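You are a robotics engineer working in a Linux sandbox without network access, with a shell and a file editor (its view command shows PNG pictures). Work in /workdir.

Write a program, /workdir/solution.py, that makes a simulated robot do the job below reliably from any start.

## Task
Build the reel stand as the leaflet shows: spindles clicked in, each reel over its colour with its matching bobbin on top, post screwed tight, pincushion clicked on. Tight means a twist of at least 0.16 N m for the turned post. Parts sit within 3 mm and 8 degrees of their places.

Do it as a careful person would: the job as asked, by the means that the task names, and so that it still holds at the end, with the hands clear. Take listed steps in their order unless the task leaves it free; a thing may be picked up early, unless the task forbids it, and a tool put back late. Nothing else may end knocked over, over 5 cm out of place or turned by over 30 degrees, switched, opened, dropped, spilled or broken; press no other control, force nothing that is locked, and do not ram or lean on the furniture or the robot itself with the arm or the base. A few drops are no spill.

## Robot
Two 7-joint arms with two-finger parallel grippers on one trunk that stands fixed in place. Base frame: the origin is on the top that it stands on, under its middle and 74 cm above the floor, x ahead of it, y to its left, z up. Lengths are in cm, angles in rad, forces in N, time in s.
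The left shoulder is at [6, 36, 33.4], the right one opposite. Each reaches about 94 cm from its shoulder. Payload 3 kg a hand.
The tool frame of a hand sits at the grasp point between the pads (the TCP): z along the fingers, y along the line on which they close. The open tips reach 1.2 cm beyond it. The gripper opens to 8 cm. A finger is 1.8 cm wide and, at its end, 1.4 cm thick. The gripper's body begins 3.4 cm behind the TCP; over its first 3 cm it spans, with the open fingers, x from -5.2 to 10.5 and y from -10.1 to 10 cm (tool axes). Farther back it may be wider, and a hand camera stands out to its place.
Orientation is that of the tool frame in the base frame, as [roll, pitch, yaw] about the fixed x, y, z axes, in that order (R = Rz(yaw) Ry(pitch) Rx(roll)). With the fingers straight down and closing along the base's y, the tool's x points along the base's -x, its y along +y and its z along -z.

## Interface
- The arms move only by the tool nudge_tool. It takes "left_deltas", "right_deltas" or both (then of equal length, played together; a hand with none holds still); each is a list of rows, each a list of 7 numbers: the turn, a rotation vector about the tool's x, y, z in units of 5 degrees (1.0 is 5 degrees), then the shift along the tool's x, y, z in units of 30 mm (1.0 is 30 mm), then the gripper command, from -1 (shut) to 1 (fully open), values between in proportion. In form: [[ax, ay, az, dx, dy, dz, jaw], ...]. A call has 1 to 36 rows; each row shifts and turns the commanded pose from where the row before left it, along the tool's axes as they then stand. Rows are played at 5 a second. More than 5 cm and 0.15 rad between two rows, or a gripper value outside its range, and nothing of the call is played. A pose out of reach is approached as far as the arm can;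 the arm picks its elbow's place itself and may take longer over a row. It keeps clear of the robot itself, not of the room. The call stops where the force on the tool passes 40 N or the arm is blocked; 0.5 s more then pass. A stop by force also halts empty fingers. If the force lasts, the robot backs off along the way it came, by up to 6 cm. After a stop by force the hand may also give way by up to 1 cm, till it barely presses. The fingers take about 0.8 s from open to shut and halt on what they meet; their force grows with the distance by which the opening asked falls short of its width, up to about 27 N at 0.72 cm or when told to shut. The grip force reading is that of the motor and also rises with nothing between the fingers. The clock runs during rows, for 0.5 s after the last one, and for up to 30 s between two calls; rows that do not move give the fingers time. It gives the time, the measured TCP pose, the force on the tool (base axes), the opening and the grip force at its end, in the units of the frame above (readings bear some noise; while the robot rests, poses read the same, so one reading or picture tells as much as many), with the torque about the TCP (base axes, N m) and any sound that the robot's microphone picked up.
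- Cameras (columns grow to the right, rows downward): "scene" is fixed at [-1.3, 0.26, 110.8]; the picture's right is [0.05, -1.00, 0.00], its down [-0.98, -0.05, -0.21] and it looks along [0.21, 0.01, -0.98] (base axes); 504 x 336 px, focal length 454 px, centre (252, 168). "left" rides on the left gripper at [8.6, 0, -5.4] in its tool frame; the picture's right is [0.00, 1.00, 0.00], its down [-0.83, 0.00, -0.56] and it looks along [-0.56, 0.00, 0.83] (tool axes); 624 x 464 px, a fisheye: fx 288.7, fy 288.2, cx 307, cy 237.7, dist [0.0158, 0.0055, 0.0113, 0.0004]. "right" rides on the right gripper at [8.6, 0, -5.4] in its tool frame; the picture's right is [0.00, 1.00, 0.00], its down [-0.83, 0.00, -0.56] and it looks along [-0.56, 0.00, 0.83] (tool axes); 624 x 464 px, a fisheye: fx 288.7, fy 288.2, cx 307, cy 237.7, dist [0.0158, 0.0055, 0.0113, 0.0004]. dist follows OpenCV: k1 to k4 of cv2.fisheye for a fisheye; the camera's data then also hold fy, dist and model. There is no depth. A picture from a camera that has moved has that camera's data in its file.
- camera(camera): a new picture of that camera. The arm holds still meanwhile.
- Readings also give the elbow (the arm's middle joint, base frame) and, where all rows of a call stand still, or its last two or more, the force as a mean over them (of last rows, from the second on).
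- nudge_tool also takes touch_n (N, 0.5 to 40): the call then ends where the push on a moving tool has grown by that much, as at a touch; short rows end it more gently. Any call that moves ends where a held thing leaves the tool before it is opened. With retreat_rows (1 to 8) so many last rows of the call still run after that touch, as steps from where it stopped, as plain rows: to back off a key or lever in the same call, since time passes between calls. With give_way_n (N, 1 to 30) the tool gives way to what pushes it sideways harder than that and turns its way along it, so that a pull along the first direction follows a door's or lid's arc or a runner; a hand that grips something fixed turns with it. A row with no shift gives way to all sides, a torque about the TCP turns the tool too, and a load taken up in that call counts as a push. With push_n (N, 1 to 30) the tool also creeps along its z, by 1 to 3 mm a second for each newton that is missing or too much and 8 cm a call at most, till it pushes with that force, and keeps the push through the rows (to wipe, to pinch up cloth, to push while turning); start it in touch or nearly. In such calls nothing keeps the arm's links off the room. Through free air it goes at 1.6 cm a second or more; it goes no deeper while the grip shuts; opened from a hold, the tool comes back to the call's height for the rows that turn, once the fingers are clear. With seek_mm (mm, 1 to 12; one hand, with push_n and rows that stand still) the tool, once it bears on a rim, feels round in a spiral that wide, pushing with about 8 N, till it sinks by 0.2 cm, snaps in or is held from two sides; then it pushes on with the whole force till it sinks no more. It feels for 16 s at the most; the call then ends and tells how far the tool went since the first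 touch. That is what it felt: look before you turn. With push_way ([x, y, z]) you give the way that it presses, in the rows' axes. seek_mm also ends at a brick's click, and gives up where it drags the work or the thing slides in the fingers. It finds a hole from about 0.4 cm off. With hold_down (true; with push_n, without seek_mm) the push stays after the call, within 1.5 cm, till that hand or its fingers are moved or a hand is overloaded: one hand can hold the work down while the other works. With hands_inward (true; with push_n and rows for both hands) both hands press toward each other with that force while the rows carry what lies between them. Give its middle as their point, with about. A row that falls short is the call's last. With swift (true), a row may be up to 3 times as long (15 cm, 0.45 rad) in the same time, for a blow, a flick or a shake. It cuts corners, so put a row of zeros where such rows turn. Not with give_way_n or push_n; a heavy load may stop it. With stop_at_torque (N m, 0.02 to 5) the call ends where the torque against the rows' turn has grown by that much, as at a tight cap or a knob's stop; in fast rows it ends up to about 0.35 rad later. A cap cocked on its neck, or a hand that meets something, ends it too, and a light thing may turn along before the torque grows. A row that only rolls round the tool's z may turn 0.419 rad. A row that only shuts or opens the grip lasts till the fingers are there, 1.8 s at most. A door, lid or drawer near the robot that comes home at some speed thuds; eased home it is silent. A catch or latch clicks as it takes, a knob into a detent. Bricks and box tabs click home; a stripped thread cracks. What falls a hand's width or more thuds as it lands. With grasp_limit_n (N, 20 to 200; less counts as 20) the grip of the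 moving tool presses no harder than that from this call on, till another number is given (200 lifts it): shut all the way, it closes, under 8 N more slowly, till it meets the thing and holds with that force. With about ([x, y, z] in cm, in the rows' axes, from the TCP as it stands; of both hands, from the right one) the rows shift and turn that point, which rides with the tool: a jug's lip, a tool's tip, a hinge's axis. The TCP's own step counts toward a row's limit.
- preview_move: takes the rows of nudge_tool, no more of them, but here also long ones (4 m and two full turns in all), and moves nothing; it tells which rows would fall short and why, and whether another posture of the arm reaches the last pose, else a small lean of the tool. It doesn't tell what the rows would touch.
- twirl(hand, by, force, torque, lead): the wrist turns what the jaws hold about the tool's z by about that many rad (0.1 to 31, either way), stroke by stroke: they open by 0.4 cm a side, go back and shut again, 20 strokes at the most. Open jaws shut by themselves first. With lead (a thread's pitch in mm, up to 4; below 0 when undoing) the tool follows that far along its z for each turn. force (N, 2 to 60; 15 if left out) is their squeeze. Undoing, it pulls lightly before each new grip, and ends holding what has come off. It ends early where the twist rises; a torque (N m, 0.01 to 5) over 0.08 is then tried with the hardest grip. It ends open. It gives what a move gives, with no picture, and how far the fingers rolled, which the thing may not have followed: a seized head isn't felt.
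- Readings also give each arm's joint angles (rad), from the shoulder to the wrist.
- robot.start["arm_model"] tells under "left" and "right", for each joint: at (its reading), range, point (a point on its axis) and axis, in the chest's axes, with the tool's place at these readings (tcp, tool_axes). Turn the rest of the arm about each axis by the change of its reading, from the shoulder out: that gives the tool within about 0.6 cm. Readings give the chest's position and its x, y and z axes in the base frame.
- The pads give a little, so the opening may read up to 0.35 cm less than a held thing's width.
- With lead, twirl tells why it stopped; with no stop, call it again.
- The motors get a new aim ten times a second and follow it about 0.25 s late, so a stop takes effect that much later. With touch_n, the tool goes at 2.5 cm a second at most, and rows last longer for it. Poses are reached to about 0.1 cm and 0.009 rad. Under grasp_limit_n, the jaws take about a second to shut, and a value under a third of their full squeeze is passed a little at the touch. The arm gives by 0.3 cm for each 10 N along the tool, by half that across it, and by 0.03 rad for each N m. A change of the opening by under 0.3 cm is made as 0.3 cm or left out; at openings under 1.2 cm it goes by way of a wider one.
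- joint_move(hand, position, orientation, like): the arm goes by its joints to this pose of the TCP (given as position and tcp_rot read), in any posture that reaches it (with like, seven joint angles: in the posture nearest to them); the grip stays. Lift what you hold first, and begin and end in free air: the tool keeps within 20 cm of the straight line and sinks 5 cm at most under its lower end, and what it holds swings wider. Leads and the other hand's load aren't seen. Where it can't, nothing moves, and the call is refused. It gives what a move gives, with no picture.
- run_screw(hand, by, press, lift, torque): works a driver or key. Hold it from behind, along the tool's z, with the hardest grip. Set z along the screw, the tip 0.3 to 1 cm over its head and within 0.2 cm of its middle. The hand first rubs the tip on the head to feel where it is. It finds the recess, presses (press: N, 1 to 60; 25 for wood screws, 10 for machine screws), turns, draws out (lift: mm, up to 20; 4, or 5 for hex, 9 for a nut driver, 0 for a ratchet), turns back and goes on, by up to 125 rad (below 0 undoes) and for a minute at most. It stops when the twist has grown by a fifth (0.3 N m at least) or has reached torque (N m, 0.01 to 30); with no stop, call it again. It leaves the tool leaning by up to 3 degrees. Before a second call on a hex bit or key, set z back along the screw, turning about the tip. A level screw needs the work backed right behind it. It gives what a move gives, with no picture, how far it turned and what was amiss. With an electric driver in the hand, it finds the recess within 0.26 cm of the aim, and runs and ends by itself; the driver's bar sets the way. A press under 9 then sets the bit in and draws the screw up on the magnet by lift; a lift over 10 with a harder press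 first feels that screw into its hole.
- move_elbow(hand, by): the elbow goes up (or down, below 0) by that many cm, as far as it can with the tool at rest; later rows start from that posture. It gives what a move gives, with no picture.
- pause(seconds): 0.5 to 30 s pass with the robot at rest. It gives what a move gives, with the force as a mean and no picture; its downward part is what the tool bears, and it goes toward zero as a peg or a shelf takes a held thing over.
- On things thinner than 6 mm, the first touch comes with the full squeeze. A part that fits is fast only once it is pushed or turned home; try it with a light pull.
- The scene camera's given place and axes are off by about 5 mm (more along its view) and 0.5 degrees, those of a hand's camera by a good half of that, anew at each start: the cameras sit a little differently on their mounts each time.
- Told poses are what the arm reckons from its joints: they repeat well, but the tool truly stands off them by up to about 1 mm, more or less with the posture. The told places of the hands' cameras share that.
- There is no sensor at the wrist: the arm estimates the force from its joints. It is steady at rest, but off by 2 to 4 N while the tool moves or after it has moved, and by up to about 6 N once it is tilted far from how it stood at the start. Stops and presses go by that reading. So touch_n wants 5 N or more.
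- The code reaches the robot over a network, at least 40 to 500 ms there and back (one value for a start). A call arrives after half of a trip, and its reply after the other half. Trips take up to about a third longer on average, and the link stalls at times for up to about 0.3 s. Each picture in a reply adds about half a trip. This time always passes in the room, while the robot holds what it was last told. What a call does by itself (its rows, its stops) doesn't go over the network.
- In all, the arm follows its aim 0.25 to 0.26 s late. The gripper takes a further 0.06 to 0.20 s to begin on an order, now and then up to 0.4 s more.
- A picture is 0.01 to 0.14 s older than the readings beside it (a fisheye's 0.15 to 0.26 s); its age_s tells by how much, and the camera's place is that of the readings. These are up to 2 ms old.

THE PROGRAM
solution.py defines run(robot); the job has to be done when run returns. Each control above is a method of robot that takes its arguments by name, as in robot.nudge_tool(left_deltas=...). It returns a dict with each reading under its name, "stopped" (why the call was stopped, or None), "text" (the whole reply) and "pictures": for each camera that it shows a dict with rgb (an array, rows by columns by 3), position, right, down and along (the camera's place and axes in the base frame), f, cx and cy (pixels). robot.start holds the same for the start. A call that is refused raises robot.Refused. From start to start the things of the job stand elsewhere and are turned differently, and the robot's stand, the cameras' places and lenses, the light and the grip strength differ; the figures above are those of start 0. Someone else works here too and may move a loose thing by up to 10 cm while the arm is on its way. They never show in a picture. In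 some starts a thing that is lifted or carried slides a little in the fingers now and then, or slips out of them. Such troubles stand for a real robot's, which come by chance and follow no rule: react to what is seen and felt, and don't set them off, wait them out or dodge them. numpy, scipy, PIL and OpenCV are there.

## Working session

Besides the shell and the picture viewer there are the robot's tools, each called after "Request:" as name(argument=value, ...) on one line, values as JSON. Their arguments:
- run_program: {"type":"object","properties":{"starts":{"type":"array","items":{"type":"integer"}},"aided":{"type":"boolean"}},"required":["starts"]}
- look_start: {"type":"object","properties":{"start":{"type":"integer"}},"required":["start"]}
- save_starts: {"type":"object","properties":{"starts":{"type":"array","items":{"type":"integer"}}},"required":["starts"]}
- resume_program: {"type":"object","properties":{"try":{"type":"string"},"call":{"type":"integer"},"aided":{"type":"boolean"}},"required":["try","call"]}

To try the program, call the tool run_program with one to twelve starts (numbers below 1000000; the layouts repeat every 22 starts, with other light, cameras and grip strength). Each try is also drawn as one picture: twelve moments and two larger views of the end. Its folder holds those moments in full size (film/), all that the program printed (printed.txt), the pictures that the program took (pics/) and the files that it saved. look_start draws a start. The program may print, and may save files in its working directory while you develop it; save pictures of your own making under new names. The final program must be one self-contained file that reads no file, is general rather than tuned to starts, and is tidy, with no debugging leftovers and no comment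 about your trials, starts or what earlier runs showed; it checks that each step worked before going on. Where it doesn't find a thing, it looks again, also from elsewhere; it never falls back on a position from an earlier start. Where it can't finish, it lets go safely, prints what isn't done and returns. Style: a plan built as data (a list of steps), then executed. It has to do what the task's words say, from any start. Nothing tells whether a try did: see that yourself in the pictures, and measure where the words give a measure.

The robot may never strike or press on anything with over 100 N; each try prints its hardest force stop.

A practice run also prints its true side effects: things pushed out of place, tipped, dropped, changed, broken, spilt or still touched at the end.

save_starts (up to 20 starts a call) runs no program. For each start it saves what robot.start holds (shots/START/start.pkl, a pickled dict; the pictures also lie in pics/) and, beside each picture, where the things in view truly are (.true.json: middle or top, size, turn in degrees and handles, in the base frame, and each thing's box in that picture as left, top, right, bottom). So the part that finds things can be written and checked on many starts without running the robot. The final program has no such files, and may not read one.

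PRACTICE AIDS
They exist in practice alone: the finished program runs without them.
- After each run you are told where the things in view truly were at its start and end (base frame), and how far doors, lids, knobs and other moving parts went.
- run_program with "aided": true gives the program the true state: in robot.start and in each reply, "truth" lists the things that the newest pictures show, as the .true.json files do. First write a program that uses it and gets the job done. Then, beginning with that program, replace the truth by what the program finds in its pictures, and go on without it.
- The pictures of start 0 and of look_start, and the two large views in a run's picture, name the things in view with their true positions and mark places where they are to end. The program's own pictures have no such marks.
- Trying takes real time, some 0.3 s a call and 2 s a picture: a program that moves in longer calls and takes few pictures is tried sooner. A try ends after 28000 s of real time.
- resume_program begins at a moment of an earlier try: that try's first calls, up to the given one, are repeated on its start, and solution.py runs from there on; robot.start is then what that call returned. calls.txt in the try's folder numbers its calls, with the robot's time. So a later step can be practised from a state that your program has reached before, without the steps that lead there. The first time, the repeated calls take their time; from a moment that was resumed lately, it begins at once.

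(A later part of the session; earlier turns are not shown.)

```bash
cd /workdir && for s in 51 52 54 55; do echo == $s; grep -v '^   \[' data/r027/s$s/log.txt | grep 'held\|SLID\|engaged\|DONE' | awk '/DONE/{if(n>1)print buf $0; buf="";n=0;next} /engaged/{n++} {buf=buf $0 "\n"}' | cut -c1-130; done; grep -h '^held' data/r027/s*/log.txt | sed -E 's/held \[([^]]*)\] \[([^]]*)\] \[([^]]*)\] (.*)/\1 \2 \3 \4/' | awk '{k=int($3*1+0.5); n[k]++; x[k]+=$4; xx[k]+=$4*$4; y[k]+=$5; yy[k]+=$5*$5; z[k]+=$6; zz[k]+=$6*$6} END{for(k in n) printf "%s n%d x %.3f±%.3f y %.3f±%.3f z %.3f±%.3f\n",k,n[k],x[k]/n[k],sqrt(xx[k]/n[k]-(x[k]/n[k])^2),y[k]/n[k],sqrt(yy[k]/n[k]-(y[k]/n[k])^2),z[k]/n[k],sqrt(zz[k]/n[k]-(z[k]/n[k])^2)}'
```

```text
== 51
held [-0.018  0.057  8.659] [-0.012 -0.044 -0.131] [-0.004 -0.003 -1.   ] 0.8
engaged at [0.02 0.01 1.25] (0, 0)
held [-0.018  0.057  8.659] [-0.02  -0.021 -0.111] [-0.002 -0.001 -1.   ] 0.84
engaged at [-0.01 -0.01  0.36] (0, 0)
DONE spindle clicked into the yellow socket [ 0.    0.01 -0.03] 0.84
== 52
held [-0.088 -0.013  8.58 ] [-0.048  0.13   0.042] [ 0.017 -0.006 -1.   ] 0.86
engaged at [0.14 0.   1.49] (0, 0)
held [-0.088 -0.013  8.58 ] [-0.025  0.121  0.052] [ 0.013 -0.007 -1.   ] 0.93
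engaged at [ 0.07 -0.02  0.36] (0, 0)
DONE spindle clicked into the green socket [-0.01  0.05  0.09] 0.89
held [ 0.031 -0.03   8.63 ] [0.02  0.122 0.018] [-0.003 -0.006 -1.   ] 0.83
engaged at [-0.05 -0.03  1.46] (0, 0)
held [ 0.031 -0.03   8.63 ] [0.028 0.128 0.068] [-0.002 -0.008 -1.   ] 0.82
engaged at [-0.02 -0.01  0.41] (0, 0)
DONE spindle clicked into the yellow socket [-0.03  0.06  0.05] 0.91
held [ 0.003 -0.013  8.6  ] [0.085 0.128 0.024] [-0.021 -0.008 -1.   ] 0.92
engaged at [0.04 0.05 1.48] (0, 0)
held [ 0.003 -0.013  8.6  ] [ 0.055  0.112 -0.   ] [-0.02  -0.008 -1.   ] 0.89
engaged at [-0.03  0.03  0.33] (0, 0)
DONE spindle clicked into the red socket [-0.02  0.03  0.03] 0.82
held [0.016 0.001 1.32 ] [-0.159  0.06   0.137] [ 0.005 -0.001 -1.   ] 0.94
engaged at [ 0.01 -0.03  2.64] (0, 0)
held [0.016 0.001 1.32 ] [-0.166  0.08   0.123] [ 0.01  -0.002 -1.   ] 0.94
engaged at [-0.02 -0.03  0.05] (0, 0)
DONE yellow bobbin on its spindle [0.   0.03 0.05] 0.89
== 54
held [ 0.061 -0.002  4.56 ] [0.032 0.091 0.023] [-0.012  0.    -1.   ] 0.9
engaged at [-0.04  0.01  0.98] (0, 0)
held [ 0.061 -0.002  4.56 ] [0.017 0.028 0.041] [-0.011  0.003 -1.   ] 0.91
engaged at [ 0.06 -0.01  0.11] (0, 0)
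DONE post set on the stud [ 0.   -0.    0.02] 0.83
== 55
held [ 0.06  -0.048  8.609] [-0.008  0.085 -0.037] [-0.011 -0.002 -1.   ] 0.83
engaged at [-0.04  0.01  1.26] (0, 0)
held [ 0.06  -0.048  8.609] [-0.039  0.121 -0.077] [-0.002 -0.003 -1.   ] 0.8
engaged at [0.02 0.03 1.31] (0, 0)
held [0.021 0.073 8.533] [ 0.152 -0.014 -0.103] [-0.028  0.001 -1.   ] 0.87
engaged at [0.06 0.04 1.41] (0.15, 0)
held [0.173 0.059 8.43 ] [ 0.03  -0.024  0.059] [-0.033  0.    -0.999] 0.86
engaged at [0.03 0.03 1.37] (-0.15, 0)
held [0.202 0.035 8.488] [-0.046  0.016  0.016] [-0.043  0.003 -0.999] 0.86
engaged at [-0.01 -0.    1.38] (0, 0.13)
held [0.156 0.052 8.505] [-0.017 -0.008  0.03 ] [-0.047  0.003 -0.999] 0.88
engaged at [-0.01  0.    0.45] (0, -0.13)
DONE spindle clicked into the red socket [-0.    0.01  0.  ] 0.86
1 n52 x -0.155±0.069 y 0.024±0.028 z 0.105±0.059
2 n12 x -0.010±0.160 y -0.000±0.038 z 0.016±0.147
3 n15 x 0.004±0.096 y 0.014±0.027 z -0.010±0.117
4 n45 x -0.016±0.052 y 0.005±0.037 z 0.014±0.058
5 n7 x -0.012±0.037 y 0.017±0.035 z 0.028±0.040
8 n3 x -0.014±0.032 y -0.005±0.016 z 0.021±0.030
9 n70 x -0.002±0.046 y 0.022±0.063 z 0.022±0.050
```

```bash
cd /workdir && wc -l dev/src/* && cat dev/build.sh dev/trace.py
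```

```text
   67 dev/src/10_head.py
  185 dev/src/20_shapes.py
  127 dev/src/30_view.py
  264 dev/src/40_find.py
  143 dev/src/50_arm.py
  195 dev/src/60_bench.py
  278 dev/src/70_job.py
 1259 total
#!/bin/sh
# dev build (with traces) -> solution.py
cd /workdir; (cat dev/src/[1-9]*.py; echo; echo; cat dev/trace.py) > solution.py; python3 -c "import ast;ast.parse(open('solution.py').read())"
np.set_printoptions(precision=3,suppress=True,linewidth=220)
LOG=[]
def note(*a):
    if not LOG: LOG.append(open('log.txt','w'))
    print(*a,file=LOG[0],flush=True)
def trace(arm, aim, options=None):
    r=arm.reply
    extra=[l for l in r['text'].split('\n') if not l.startswith(('left','right','chest','t:','head pan','stops so'))]
    note(f"   [{r['t']}] {arm.side[0]} {arm.pose.at} err {(arm.pose.at-aim.at).round(2)} f {arm.force} tz {arm.torque[2]} w {arm.opening} {options or ''} {(r['stopped'] or '')[:90]} {' | '.join(e for e in extra if not e.startswith('stopped'))[:200]}")
DUMPS=[]
def dump(bench, thing, views):
    import pickle
    P=lambda p:(p.at,p.axes)
    things=[bench.base,bench.leaflet,bench.rack,*bench.parts]
    d=dict(aim=things.index(thing),things=[(t.shape.name,t.colour,P(t.pose),things.index(t.on) if t.on else None,t.known) for t in things],
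           views=[dict(picture=v.picture,tool=P(v.tool),opening=v.opening,eye=P(v.eye)) for v in views])
    pickle.dump(d,open(f'dump{len(DUMPS)}.pkl','wb')); DUMPS.append(1); note('DUMP',len(DUMPS)-1,thing.name,thing.pose.at)
_view_init=View.__init__
def _keep(self,picture,*a):
    _view_init(self,picture,*a); self.picture=picture
View.__init__=_keep
```

```bash
cd /workdir && cat dev/src/10_head.py dev/src/20_shapes.py dev/src/30_view.py
```

```text
"""Builds the reel stand with two arms, guided by the hands' cameras.

Lengths are in cm, angles in rad and forces in N, in the robot's base frame unless said otherwise.
"""
import itertools
from dataclasses import dataclass, field, replace
from functools import cached_property

import cv2
import numpy as np
from scipy.spatial import cKDTree
from scipy.spatial.transform import Rotation

UP = np.array([0.0, 0.0, 1.0])


class Trouble(Exception):
    """A step did not go as it should."""


def unit(v):
    v = np.asarray(v, float)
    return v / (np.linalg.norm(v, axis=-1, keepdims=True) + 1e-12)


def turn(vector):
    """The rotation matrix of a rotation vector."""
    return cv2.Rodrigues(np.asarray(vector, float))[0]


def circle(count):
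    """Unit vectors evenly spread round the z axis."""
    angles = (np.arange(count) + 0.5) * 2 * np.pi / count
    return np.c_[np.cos(angles), np.sin(angles), np.zeros(count)]


@dataclass(frozen=True, eq=False)
class Pose:
    at: np.ndarray
    axes: np.ndarray = field(default_factory=lambda: np.eye(3))

    def outer(self, points):
        """Points of this frame, given in the frame round it."""
        return np.asarray(points, float) @ self.axes.T + self.at

    def inner(self, points):
        return (np.asarray(points, float) - self.at) @ self.axes

    def __mul__(self, other):
        return Pose(self.outer(other.at), self.axes @ other.axes)

    def inverse(self):
        back = np.linalg.inv(self.axes)
        return Pose(-back @ self.at, back)

    def moved(self, shift, spin=(0, 0, 0)):
        return Pose(self.at + shift, turn(spin) @ self.axes)

    @property
    def axis(self):
        return self.axes[:, 2]


def standing(x, y, z=0.0, yaw=0.0):
    return Pose(np.array([x, y, z], float), turn(yaw * UP))


# ---------------------------------------------------------------- shapes

def crosses_box(start, ends, low, high):
    """Which of the sight lines from start to ends pass through a box."""
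    run = ends - start
    run = np.where(np.abs(run) < 1e-9, 1e-9, run)
    first, second = (low - start) / run, (high - start) / run
    enter, leave = np.minimum(first, second).max(-1), np.maximum(first, second).min(-1)
    return (enter < leave) & (enter < 1) & (leave > 0)


def rim(radius, centre):
    """Points and tangents of a level circle."""
    out = circle(int(np.clip(24 * radius, 12, 40)))
    return centre + radius * out, np.cross(UP, out)


def joined(pairs):
    return tuple(np.vstack(part) for part in zip(*pairs))


class Lathe:
    """A part that is round about its z axis.

    The profile lists (radius, height) from the foot up. Rims are the circles that show as edges,
    `paint` numbers the profile's coloured stretches, and `grip` is the TCP's height on the part.
    """

    def __init__(self, name, profile, rims, paint=(), grip=0.0):
        self.name, self.grip = name, grip
        self.profile = np.array(profile, float)
        self.radius, self.height = self.profile.max(axis=0)
        self.width = 2 * self.radius_at(min(grip, self.height - 0.5))
        self.rims = joined(rim(radius, height * UP) for radius, height in rims)
        patches = []
        for k, (start, end) in enumerate(zip(self.profile, self.profile[1:])):
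            length = np.linalg.norm(end - start)
            count = int(np.ceil(length / 0.3))
            normal = unit([end[1] - start[1], start[0] - end[0]])
            patches += [(*(start + (end - start) * (i + 0.5) / count), *normal, length / count, k in paint)
                        for i in range(count)]
        self.bands = np.array(patches)
        slants = np.arctan2(-np.diff(self.profile[:, 0]), np.diff(self.profile[:, 1]))
        bends = [(*corner, np.cos(slant), np.sin(slant))
                 for corner, below, above in zip(self.profile[1:], slants, slants[1:]) if above - below < 0.7
                 for slant in np.arange(below + 0.04, above, 0.08)]
        self.flanks = np.array([*self.bands[self.bands[:, 2] > 0.15, :4], *bends])
        out = circle(12)
        self.cloud = np.vstack([r * out + z * UP for r, z in self.bands[:, :2]])
        self.normals = np.vstack([across * out + up * UP for across, up in self.bands[:, 2:4]])
        self.areas = np.repeat(self.bands[:, 0] * self.bands[:, 4], len(out))
        self.painted = np.repeat(self.bands[:, 5] > 0, len(out))

    def radius_at(self, heights):
        return np.interp(heights, self.profile[:, 1] + 1e-6 * np.arange(len(self.profile)), self.profile[:, 0])

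    def hides(self, eye, points, skip=0.25):
        towards = unit(eye - points)
        nearest = np.maximum(((0.5 * self.height * UP - points) * towards).sum(-1), 0)
        half = np.hypot(self.radius, self.height / 2)
        runs = np.maximum(nearest[:, None] - half, skip) + np.arange(0, 2 * half, 0.2)
        along = points[:, None] + runs[..., None] * towards[:, None]
        return (np.hypot(along[..., 0], along[..., 1]) < self.radius_at(along[..., 2]) - 0.03).any(axis=1)

    def outline(self, eye):
        """The rims and the silhouette that can be seen from the eye, as points and tangents."""
        radius, height, across, up = self.flanks.T
        cosine = (across * radius - up * (eye[2] - height)) / (across * np.hypot(eye[0], eye[1]) + 1e-9)
        pairs = [self.rims]
        for side in (-1, 1):
            angle = np.arctan2(eye[1], eye[0]) + side * np.arccos(np.clip(cosine, -1, 1))
            out = np.c_[np.cos(angle), np.sin(angle), 0 * angle]
            points = radius[:, None] * out + height[:, None] * UP
            tangents = unit(np.cross(across[:, None] * out + up[:, None] * UP, eye - points))
            pairs.append((points[np.abs(cosine) < 1], tangents[np.abs(cosine) < 1]))
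        points, tangents = joined(pairs)
        seen = ~self.hides(eye, points)
        return points[seen], tangents[seen]


class Blocks:
    """A thing made of boxes, each given by two corners; their top edges and the marks show as edges."""

    def __init__(self, name, boxes, marks=()):
        self.name = name
        self.boxes = [(np.array(low, float), np.array(high, float)) for low, high in boxes]
        self.radius = max(np.abs(np.array(box)[:, :2]).max() for box in self.boxes)
        self.height = max(high[2] for _, high in self.boxes)
        edges, cloud = list(marks), []
        for low, high in self.boxes:
            corners = np.array([[low[0], low[1]], [high[0], low[1]], [high[0], high[1]], [low[0], high[1]]])
            corners = np.c_[corners, np.full(4, high[2])]
            for start, end in zip(corners, np.roll(corners, 1, axis=0)):
                points = np.linspace(start, end, int(np.linalg.norm(end - start) / 0.6) + 2)[1:-1]
                edges.append((points, np.tile(unit(end - start), (len(points), 1))))
            spans = [np.linspace(a, b, int((b - a) / 0.8) + 2) for a, b in zip(low, high)]
            grid = np.stack(np.meshgrid(*spans), -1).reshape(-1, 3)
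            cloud.append(grid[(np.isclose(grid, low) | np.isclose(grid, high)).any(axis=1)])
        self.edges, self.cloud = joined(edges), np.vstack(cloud)

    def hides(self, eye, points):
        return np.any([crosses_box(eye, points, low + 0.03, high - 0.03) for low, high in self.boxes], axis=0)

    def outline(self, eye):
        seen = ~self.hides(eye, self.edges[0])
        return self.edges[0][seen], self.edges[1][seen]


# The places on the base and the rack are given in their own frames.
SOCKETS = {"red": (-10.25, 3.0, 4.8), "yellow": (-4.25, 3.0, 4.8), "green": (1.75, 3.0, 4.8),
           "blue": (-10.25, -3.0, 2.4), "purple": (-4.25, -3.0, 2.4), "pink": (1.75, -3.0, 2.4)}
STUD = (9.5, 0.0, 2.4)
RACK_SLOTS = [(x, y, 0.6) for x in (-2.1, 2.1) for y in (4.2, 0.0, -4.2)]
TENON, COLLAR_TOP, SHOULDER = 1.4, 2.6, 6.0

BASE = Blocks("base", [((-13.7, -5.95, 0), (13.7, 5.95, 2.4)), ((-13.7, 0, 2.4), (5.2, 5.95, 4.8))],
              [rim(2.2, np.array(socket)) for socket in SOCKETS.values()])
RACK = Blocks("rack", [((-3.8, -6.0, 0), (3.8, 6.0, 2.0))])
LEAFLET = Blocks("leaflet", [((0, -20.9, -0.3), (30, 20.9, 0))])
LEAFLET_LEAN = 1.05
SPINDLE = Lathe("spindle", [(0, 0), (0.3, 0), (0.38, 0.3), (0.38, 1.4), (0.7, 1.4), (0.7, 2.6), (0.3, 2.6), (0.3, 9.1),
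                            (0.17, 9.6), (0, 9.6)], rims=[(0.7, 1.4), (0.7, 2.6), (0.17, 9.6)], grip=8.6)
REEL = Lathe("reel", [(0, 0), (1.55, 0), (1.55, 0.4), (1.45, 0.4), (1.45, 4.1), (1.55, 4.1), (1.55, 4.5),
                      (1.15, 4.5), (0.4, 4.5), (0, 4.5)],
             rims=[(1.55, 0), (1.55, 4.1), (1.55, 4.5), (1.15, 4.5), (0.36, 4.5)], paint=[3, 7], grip=4.2)
BOBBIN = Lathe("bobbin", [(0, 0), (1.04, 0), (1.04, 1.2), (0.35, 1.2), (0, 1.2)],
               rims=[(1.04, 0), (1.04, 1.2), (0.35, 1.2)], paint=[1, 2], grip=1.4)
POST = Lathe("post", [(0, 0), (1.52, 0), (1.52, 0.6), (1.2, 1.05), (1.22, 1.6), (1.4, 2.4), (1.4, 4.8), (1.22, 6.0),
                      (0.6, 6.0), (0.6, 6.75), (0.48, 7.0), (0, 7.0)],
             rims=[(1.52, 0), (1.22, 6.0), (0.48, 7.0)], grip=4.6)
CUSHION = Lathe("pincushion", [(0, 0), (1.64, 0), (2.23, 1.18), (2.54, 1.67), (2.62, 2.3), (2.54, 2.83), (2.18, 3.58),
                               (1.21, 4.2), (0.65, 4.43), (0, 4.48)],
                rims=[(1.64, 0), (2.23, 1.18)], paint=range(2, 9), grip=2.3)


@dataclass(eq=False)
class Thing:
    """A thing on the table; `on` is the base or rack that it sits on, and `known` whether its pose can be trusted."""
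    shape: object
    colour: str = ""
    pose: Pose = standing(0, 0)
    on: object = None
    known: bool = False

    @property
    def name(self):
        return f"{self.colour} {self.shape.name}".strip()

    @property
    def middle(self):
        return self.pose.outer(0.5 * self.shape.height * UP)

    @property
    def top(self):
        return self.pose.outer(self.shape.cloud)[:, 2].max()

    def hides(self, eye, points):
        return self.shape.hides(self.pose.inner(eye), self.pose.inner(points))


# The hand as boxes in the tool's frame: body, camera, its bracket, the box opposite, and the wrist.
HAND_BOXES = [(np.array(low), np.array(high)) for low, high in (
    ((-2.0, -10.3, -10.5), (2.0, 10.3, -3.35)), ((7.2, -1.7, -8.6), (11.1, 1.7, -5.0)),
    ((2.0, -1.7, -10.0), (7.2, 1.7, -7.0)), ((-5.5, -4.0, -8.5), (-2.0, 4.0, -4.6)),
    ((-3.2, -10.5, -12.5), (3.2, 10.5, -5.5)), ((-6.0, -6.0, -30.0), (6.0, 8.0, -10.5)))]


def corners(boxes):
    return np.array([corner for box in boxes for corner in itertools.product(*zip(*box))])


HAND_OUTLINE = np.vstack([np.linspace(start, end, 7) for box in HAND_BOXES[:5]
                          for start, end in itertools.combinations(corners([box]), 2)])


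def finger_boxes(opening):
    """The two fingers as boxes in the tool's frame, each from the tip up."""
    boxes = []
    for inner, outer, top, bottom in ((0.0, 1.45, -0.6, 1.2), (0.75, 2.2, -1.5, -0.6), (1.5, 2.7, -3.4, -1.5)):
        near, far = opening / 2 + inner, opening / 2 + outer
        boxes.append((np.array([-0.95, near, top]), np.array([0.95, far, bottom])))
        boxes.append((np.array([-0.95, -far, top]), np.array([0.95, -near, bottom])))
    return boxes


# ---------------------------------------------------------------- pictures

TABLE_RGB = np.array([195.0, 170.0, 120.0])
# Each colour's windows: hue (middle and half range, in degrees), saturation (least, most), least brightness.
COLOURS = {"red": [(0, 14, 0.52, 1.1, 0.15)], "yellow": [(54, 9, 0.48, 1.1, 0.3), (48, 9, 0.7, 1.1, 0.3)],
           "green": [(118, 40, 0.25, 1.1, 0.12)], "blue": [(220, 22, 0.25, 1.1, 0.1)],
           "purple": [(288, 33, 0.24, 1.1, 0.1)], "pink": [(352, 25, 0.11, 0.54, 0.4)],
           "white": [(0, 200, -1.0, 0.27, 0.6)]}


def table_grid(step, xs=(2, 60), ys=(-43, 43)):
    """Points spread evenly over the table's top."""
    x, y = np.meshgrid(np.arange(*xs, step), np.arange(*ys, step), indexing="ij")
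    return np.c_[x.ravel(), y.ravel(), np.zeros(x.size)]


class View:
    """One picture of a hand's fisheye camera, with the place that it was taken from."""

    def __init__(self, picture, tool, opening):
        self.told = Pose(np.array(picture["position"], float),
                         np.array([picture["right"], picture["down"], picture["along"]], float).T)
        self.eye = self.told
        self.focal = np.array([picture["f"], picture.get("fy", picture["f"])])
        self.centre = np.array([picture["cx"], picture["cy"]])
        self.lens = np.r_[np.asarray(picture["dist"])[::-1], 1.0]
        self.tool, self.opening = tool, opening
        self.rgb = cv2.GaussianBlur(picture["rgb"].astype(np.float32), (0, 0), 0.7)
        self.balance()
        self.hsv = cv2.cvtColor(self.rgb / 255, cv2.COLOR_RGB2HSV)
        self.masks = {}

    def balance(self):
        """Takes out the camera's brightness and colour cast, going by the table's top."""
        top = table_grid(1.0, (6, 46), (-36, 36))
        top = top[self.shows(top)]
        top = top[np.argsort(np.linalg.norm(top - self.eye.at, axis=1))[:1600]]
        colours = self.sample(self.project(top)) + 1
        tint = (colours[:, 1] - colours[:, 2]) / colours[:, 1]
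        wooden = (tint > 0.1) & (tint < 0.45) & (colours[:, 0] < 1.3 * colours[:, 1])
        if wooden.sum() > 50:
            self.rgb *= (TABLE_RGB / np.median(colours[wooden], axis=0)).astype(np.float32)

    def mask(self, colour):
        """How much each pixel is of that colour, from 0 to 1."""
        if colour not in self.masks:
            h, s, v = cv2.split(self.hsv)
            inside = [np.minimum.reduce([(half - np.abs((h - hue + 180) % 360 - 180)) / 6,
                                         (s - least) / 0.1, (most - s) / 0.1, (v - dark) / 0.1])
                      for hue, half, least, most, dark in COLOURS[colour]]
            self.masks[colour] = np.clip(0.5 + np.max(inside, axis=0), 0, 1)
        return self.masks[colour]

    @cached_property
    def grain(self):
        """The products xx, xy and yy of the picture's slopes, which tell how strong its edges are and how they run."""
        dx, dy = (cv2.Sobel(self.rgb, cv2.CV_32F, *order, scale=0.25) for order in ((1, 0), (0, 1)))
        return cv2.GaussianBlur(np.dstack([(dx * dx).sum(-1), (dx * dy).sum(-1), (dy * dy).sum(-1)]), (0, 0), 0.8)

    def correct(self, mount):
        """Allows for how the camera truly sits: a shift and a turn in its own axes."""
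        self.eye = self.told * Pose(mount[:3], turn(mount[3:]))

    def project(self, points):
        q = self.eye.inner(points)
        across = np.hypot(q[..., 0], q[..., 1]) + 1e-9
        angle = np.arctan2(across, q[..., 2])
        bent = angle * np.polyval(self.lens, angle ** 2)
        return q[..., :2] * (bent / across)[..., None] * self.focal + self.centre

    def rays(self, pixels):
        flat = (np.asarray(pixels, float) - self.centre) / self.focal
        angles = np.linspace(0, 1.7, 800)
        angle = np.interp(np.linalg.norm(flat, axis=-1), angles * np.polyval(self.lens, angles ** 2), angles)
        return np.concatenate([unit(flat) * np.sin(angle)[..., None], np.cos(angle)[..., None]], -1) @ self.eye.axes.T

    def sample(self, pixels, image=None):
        image = self.rgb if image is None else image
        flat = np.asarray(pixels, np.float32).reshape(-1, 2)
        padded = np.r_[flat, np.zeros((-len(flat) % 256 + 256, 2), np.float32)].reshape(-1, 256, 2)
        values = cv2.remap(image, padded, None, cv2.INTER_LINEAR).reshape(-1, *image.shape[2:])
        return values[:len(flat)].reshape(np.shape(pixels)[:-1] + image.shape[2:])

    def shows(self, points):
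        """Which points lie in the picture, with no part of the own hand in front of them."""
        pixels = self.project(points)
        height, width = self.rgb.shape[:2]
        inside = np.all((pixels > 4) & (pixels < [width - 5, height - 5]), axis=-1)
        inside &= np.linalg.norm(pixels - self.centre, axis=-1) < 0.49 * width
        eye, ends = self.tool.inner(self.eye.at), self.tool.inner(points)
        for low, high in HAND_BOXES[:1] + finger_boxes(self.opening):
            inside &= ~crosses_box(eye, ends, low - 0.1, high + 0.1)
        return inside

    def edges(self, points, tangents, reach):
        """Looks up to `reach` pixels across a model's edges for the picture's.

        Gives the pixels found, the directions looked along, and the edges' strengths.
        """
        pixels = self.project(points)
        along = unit(self.project(points + 0.01 * tangents) - pixels)
        normals = np.c_[along[:, 1], -along[:, 0]]
        steps = np.arange(-reach - 1, reach + 1.01, 0.5)
        lines = pixels[:, None] + steps[:, None] * normals[:, None]
        strips = sum(self.sample(lines + k * along[:, None]) for k in (-1, 0, 1)) / 3
        slope = np.linalg.norm(strips[:, 2:] - strips[:, :-2], axis=-1)
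        inner, before, after = slope[:, 1:-1], slope[:, :-2], slope[:, 2:]
        peaks = np.where((inner >= before) & (inner >= after), inner, 0)
        best = np.arange(len(pixels)), np.argmax(peaks * np.exp(-(steps[2:-2] / (1.3 * reach)) ** 2), axis=1)
        bend = np.maximum(2 * inner[best] - before[best] - after[best], 1e-6)
        offsets = steps[2:-2][best[1]] + np.clip(0.25 * (after[best] - before[best]) / bend, -0.25, 0.25)
        return pixels + offsets[:, None] * normals, normals, peaks[best]


def least_squares(misses, start, weights, slack, tolerance):
    """Gauss-Newton steps that let misses beyond the tolerance go; `slack` is how far each unknown may be from zero."""
    x = np.array(start, float)
    pull = np.diag(1 / np.asarray(slack, float) ** 2)
    for _ in range(5):
        miss = misses(x)
        slopes = np.array([misses(x + step) - miss for step in 1e-4 * np.eye(len(x))]).T / 1e-4
        spread = max(tolerance, 1.5 * np.median(np.abs(miss)))
        trust = weights / (1 + (miss / spread) ** 2) ** 2
        x -= np.linalg.solve(slopes.T * trust @ slopes + pull, slopes.T * trust @ miss + pull @ x)
    return x
```

```bash
cd /workdir && cat dev/src/40_find.py
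```

```text
# ---------------------------------------------------------------- finding things

def open_to_view(view, points, others):
    """Which points neither the hand nor any of the other things hides."""
    seen = view.shows(points)
    if not seen.any():
        return seen
    centre = points.mean(axis=0)
    size = np.linalg.norm(points - centre, axis=1).max()
    line = view.eye.at - centre
    for other in others:
        nearest = centre + line * np.clip((other.middle - centre) @ line / (line @ line), 0, 1)
        if np.linalg.norm(other.middle - nearest) < size + 1.2 * other.shape.radius + other.shape.height / 2:
            seen[seen] = ~other.hides(view.eye.at, points[seen])
    return seen


def match_outlines(views, things, others, reach):
    """Pairs the things' visible edges with the pictures' edges, view by view."""
    matches = []
    for view in views:
        for thing in things:
            points, tangents = thing.shape.outline(thing.pose.inner(view.eye.at))
            points, tangents = thing.pose.outer(points), tangents @ thing.pose.axes.T
            seen = open_to_view(view, points, [other for other in [*things, *others] if other is not thing])
            if seen.sum() >= 3:
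                matches.append((view, points[seen], *view.edges(points[seen], tangents[seen], reach)))
    return matches


def edge_misses(matches, motion):
    return np.concatenate([((view.project(motion.outer(points)) - found) * normals).sum(axis=1)
                           for view, points, found, normals, _ in matches])


def edge_weights(matches):
    return np.concatenate([np.clip((match[4] - 1.0) / 7, 0, 1) for match in matches])


FREE = (3, 3, 3, 0.3, 0.3, 0.3)
FLAT = (3, 3, 1e-4, 1e-4, 1e-4, 0.3)
LEVEL = (3, 3, 3, 1e-4, 1e-4, 0.3)
UPRIGHT = (3, 3, 1e-4, 1e-4, 1e-4, 1e-4)


def fit(views, things, others=(), slack=UPRIGHT, reaches=(6, 3, 2), frame=None):
    """Moves the things together till their edges lie on the pictures'; gives the share that do.

    `slack` is how far they may shift along and turn about the axes of `frame`.
    """
    frame = frame or Pose(things[0].middle)
    x = np.zeros(6)

    def motion(values):
        return frame * Pose(values[:3], turn(values[3:])) * frame.inverse()

    for reach in reaches:
        matches = match_outlines(views, things, others, reach)
        if sum(len(match[1]) for match in matches) < 10:
            return 0.0
        undo = motion(x).inverse()
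        x = least_squares(lambda values: edge_misses(matches, motion(values) * undo), x,
                          edge_weights(matches), slack, 0.3 * reach)
        change = motion(x) * undo
        for thing in things:
            thing.pose = change * thing.pose
    return float(np.mean((np.abs(edge_misses(matches, change)) < 1.0) * edge_weights(matches)))


def calibrate(views):
    """Works out how a camera sits on its hand, from views of the base from several sides."""
    matches, x = [], np.zeros(12)
    for view in views:
        base = Thing(BASE, pose=find_base([view])[0])
        if fit([view], [base], slack=FREE) > 0.6:
            matches += [(view, base.pose.inner(points), *rest)
                        for _, points, *rest in match_outlines([view], [base], [], 2)]
            rough = base.pose
    if len(matches) < 4:
        raise Trouble("the base is seen from too few sides to set the camera by it")

    def misses(values):
        for view in views:
            view.correct(values[:6])
        return edge_misses(matches, rough * Pose(values[6:9], turn(values[9:])))

    level = [1] * 3 + [0.03] * 3 + [3, 3, 0.003, 0.001, 0.001, 0.3]
    rough = standing(*rough.at[:2], 0, np.arctan2(*rough.axes[1::-1, 0]))
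    for tolerance in (30, 5, 0.6):
        x = least_squares(misses, x, edge_weights(matches), level, tolerance)
    return x[:6], float(np.median(np.abs(misses(x))))


def seen_colour(views, points, colour, others=()):
    """How much the points are of that colour, over the views that show them."""
    total, count = np.zeros(len(points)), np.zeros(len(points))
    for view in views:
        seen = open_to_view(view, points, others)
        total += seen * view.sample(view.project(points), view.mask(colour))
        count += seen
    return total / np.maximum(count, 1), count


def best_layout(score, xs, ys, yaws, steps):
    """The standing pose that scores highest, where score(places, yaw) rates many places at once."""
    places = table_grid(steps, xs, ys)
    scores = np.array([score(places, yaw) for yaw in yaws])
    k, i = np.unravel_index(np.argmax(scores), scores.shape)
    return standing(*places[i], yaws[k]), scores[k, i]


class Chart:
    """Values on a grid over the table, to be read at any place."""

    def __init__(self, measure, step, xs=(2, 60), ys=(-43, 43), blur=0.0):
        self.step, self.corner = step, np.array([xs[0], ys[0]])
        self.values = measure(table_grid(step, xs, ys)).reshape(len(np.arange(*xs, step)), -1).astype(np.float32)
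        if blur:
            self.values = cv2.GaussianBlur(self.values, (0, 0), blur / step)

    def __call__(self, points):
        cells = np.clip(np.rint((points[..., :2] - self.corner) / self.step), 0, np.array(self.values.shape) - 1)
        return self.values[cells[..., 0].astype(int), cells[..., 1].astype(int)]


def find_base(views):
    """Finds the base by its six coloured discs."""
    charts = {colour: Chart(lambda grid: seen_colour(views, grid + socket[2] * UP, colour)[0], 0.3, blur=1.2)
              for colour, socket in SOCKETS.items()}

    def score(places, yaw):
        return np.mean([np.sqrt(charts[colour](places + turn(yaw * UP) @ socket))
                        for colour, socket in SOCKETS.items()], axis=0)

    pose, rating = best_layout(score, (8, 52), (-25, 25), np.arange(-np.pi, np.pi, 0.04), 0.4)
    base = Thing(BASE, pose=pose)
    fit(views, [base], slack=FLAT, reaches=(8, 4, 2))
    return base.pose, rating


def find_leaflet(views, others):
    """Finds the leaflet as the white board whose foot and sides border on the table."""
    white = Chart(lambda grid: seen_colour(views, grid, "white", others)[0], 0.5, xs=(20, 80), blur=0.4)
    half = LEAFLET.boxes[0][1][1]
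    across = np.linspace(1 - half, half - 1, 25)
    inside = [(0.7, y, 0) for y in across]
    outside = [(-0.7, y, 0) for y in across] + [(0.5, side * (half + gap), 0) for side in (-1, 1) for gap in (1, 2, 3)]

    def score(places, yaw):
        return sum(sign * white(places[:, None] + np.array(probes) @ turn(yaw * UP).T).mean(axis=1)
                   for sign, probes in ((1, inside), (-1, outside)))

    pose, rating = best_layout(score, (30, 70), (-25, 25), np.arange(-0.8, 0.8, 0.025), 0.5)
    leaflet = Thing(LEAFLET, pose=pose * Pose(np.zeros(3), turn([0, -LEAFLET_LEAN, 0])))
    fit(views, [leaflet], others, FLAT, (8, 4), frame=Pose(pose.at))
    return leaflet.pose, np.sqrt(max(rating, 0))


def paint_score(views, shape, colour, feet, axes, others):
    """How well the part's colour fills, and keeps within, its outline for each place of its foot."""
    total, count = np.zeros(len(feet)), np.zeros(len(feet))
    middle = 0.5 * shape.height * axes[:, 2]
    cloud, normals = shape.cloud[::5] @ axes.T, shape.normals[::5] @ axes.T
    areas, painted = shape.areas[::5], shape.painted[::5]
    for view in views:
        seen = open_to_view(view, feet + middle, others)
        if not seen.any():
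            continue
        mask, towards = view.mask(colour), unit(view.eye.at - feet[seen] - middle)
        facing = np.maximum(towards @ normals.T, 0) * areas
        filled = view.sample(view.project(feet[seen, None] + cloud), mask)
        inside = (facing * filled * np.where(painted, 1, -0.5)).sum(axis=1) / (facing @ painted + 1e-6)
        first = unit(np.cross(towards, [0.6, 0.8, 0.0]))
        outward = circle(12)[:, :2] @ np.stack([first, np.cross(towards, first)], axis=1)
        around = feet[seen, None] + cloud[np.argmax(outward @ cloud.T, axis=2)] + 0.4 * outward
        outside = view.sample(view.project(around), mask).mean(axis=1)
        weight = np.linalg.norm(view.eye.at - feet[seen], axis=1) ** -2
        total[seen] += weight * (inside - 1.5 * outside)
        count[seen] += weight
    return total / (count + 1e-4)


def edge_score(views, shape, feet, axes, others):
    """How well the part's outline lies on the pictures' edges for each place of its foot."""
    total, count = np.zeros(len(feet)), np.zeros(len(feet))
    cells = np.unique(feet // 5, axis=0, return_inverse=True)[1].ravel()
    for view in views:
        seen = open_to_view(view, feet + 0.6 * shape.height * axes[:, 2], others)
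        for cell in np.unique(cells[seen]):
            near = seen & (cells == cell)
            pose = Pose(feet[near].mean(axis=0), axes)
            points, tangents = (part[::2] @ axes.T for part in shape.outline(pose.inner(view.eye.at)))
            u, v = unit(view.project(pose.at + points + 0.01 * tangents) - view.project(pose.at + points)).T
            xx, xy, yy = np.moveaxis(view.sample(view.project(feet[near, None] + points), view.grain), -1, 0)
            along = xx * u * u + 2 * xy * u * v + yy * v * v
            sharp = np.sqrt(np.abs(xx + yy - along)) - 2 * np.sqrt(np.abs(along))
            total[near] += np.clip(sharp / 7, 0, 1).mean(axis=1)
            count[near] += 1
    return 1.5 * total / (count + 0.3)


def clear_of(points, things, margin):
    """Which points lie farther than the margin from all the things, seen from above."""
    clear = np.ones(len(points), bool)
    for thing in things:
        cloud = thing.pose.outer(thing.shape.cloud)[:, :2].astype(np.float32)
        corners = cv2.convexHull(cloud)[:, 0]
        outward = unit((np.roll(corners, -1, axis=0) - corners) @ [[0, -1], [1, 0]])
        near = np.flatnonzero(np.all((points[:, :2] > cloud.min(0) - margin) & (points[:, :2] < cloud.max(0) + margin), 1))
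        clear[near] &= ((points[near, None, :2] - corners) * outward).sum(-1).max(axis=1) > margin
    return clear


def rate(views, part, feet, axes, others):
    """How well the part, turned to these axes, fits the pictures with its foot at each of these places."""
    if not part.colour:
        return edge_score(views, part.shape, feet, axes, others)
    return paint_score(views, part.shape, part.colour, feet, axes, others)


def best_fit(views, part, guesses, others, refine, tries=4):
    """The best of the part's guessed poses once they are fitted to the edges, and how sure it is, from 0 to 1.

    Each guess is a pair of axes and many places of the foot; refine(thing) fits a thing and gives the quality.
    """
    peaks = []
    for axes, feet in guesses:
        ratings = rate(views, part, feet, axes, others) if len(feet) else np.zeros(0)
        for _ in range(tries):
            if ratings.max(initial=0) > 0.15:
                best = np.argmax(ratings)
                peaks.append((ratings[best], replace(part, pose=Pose(feet[best], axes))))
                ratings[np.linalg.norm(feet - feet[best], axis=1) < 0.8] = 0
    peaks = sorted(peaks, key=lambda peak: -peak[0])[:tries]
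    fitted = [((min(rating, 0.8) + refine(thing)) / 2, thing.pose) for rating, thing in peaks]
    return max(fitted, key=lambda pair: pair[0], default=(0.0, part.pose))[::-1]


def find_part(views, part, others, within=None):
    """Finds a part that stands on the table, anywhere or within that distance of where it was."""
    feet = table_grid(0.25) if within is None else table_grid(0.2, *(part.pose.at[:2, None] + [-within, within]))
    if part.colour:
        marks = feet + 0.7 * part.shape.height * UP
        feet = feet[np.max([view.sample(view.project(marks), view.mask(part.colour)) for view in views], axis=0) > 0.4]
    feet = feet[clear_of(feet, others, 0.7 * part.shape.radius)]
    return best_fit(views, part, [(np.eye(3), feet)], others, lambda thing: fit(views, [thing], others))


def find_rack(views, slots, others):
    """Finds the rack by the spindles that stand in the given slots."""
    def measure(grid):
        return edge_score(views, SPINDLE, grid + slots[0][2] * UP, np.eye(3), others) * clear_of(grid, others, 1.5)

    chart = Chart(measure, 0.2, (10, 64), (-48, 12), blur=0.15)

    def score(places, yaw):
        return chart(places[:, None] + np.array(slots) @ turn(yaw * UP).T).mean(axis=1)

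    pose, _ = best_layout(score, (14, 60), (-44, 8), np.arange(-np.pi, np.pi, 0.05), 0.2)
    group = [Thing(RACK, pose=pose)] + [Thing(SPINDLE, pose=pose * Pose(np.array(slot))) for slot in slots]
    quality = fit(views, group, others, FLAT, (3, 2))
    return group[0].pose, quality
```

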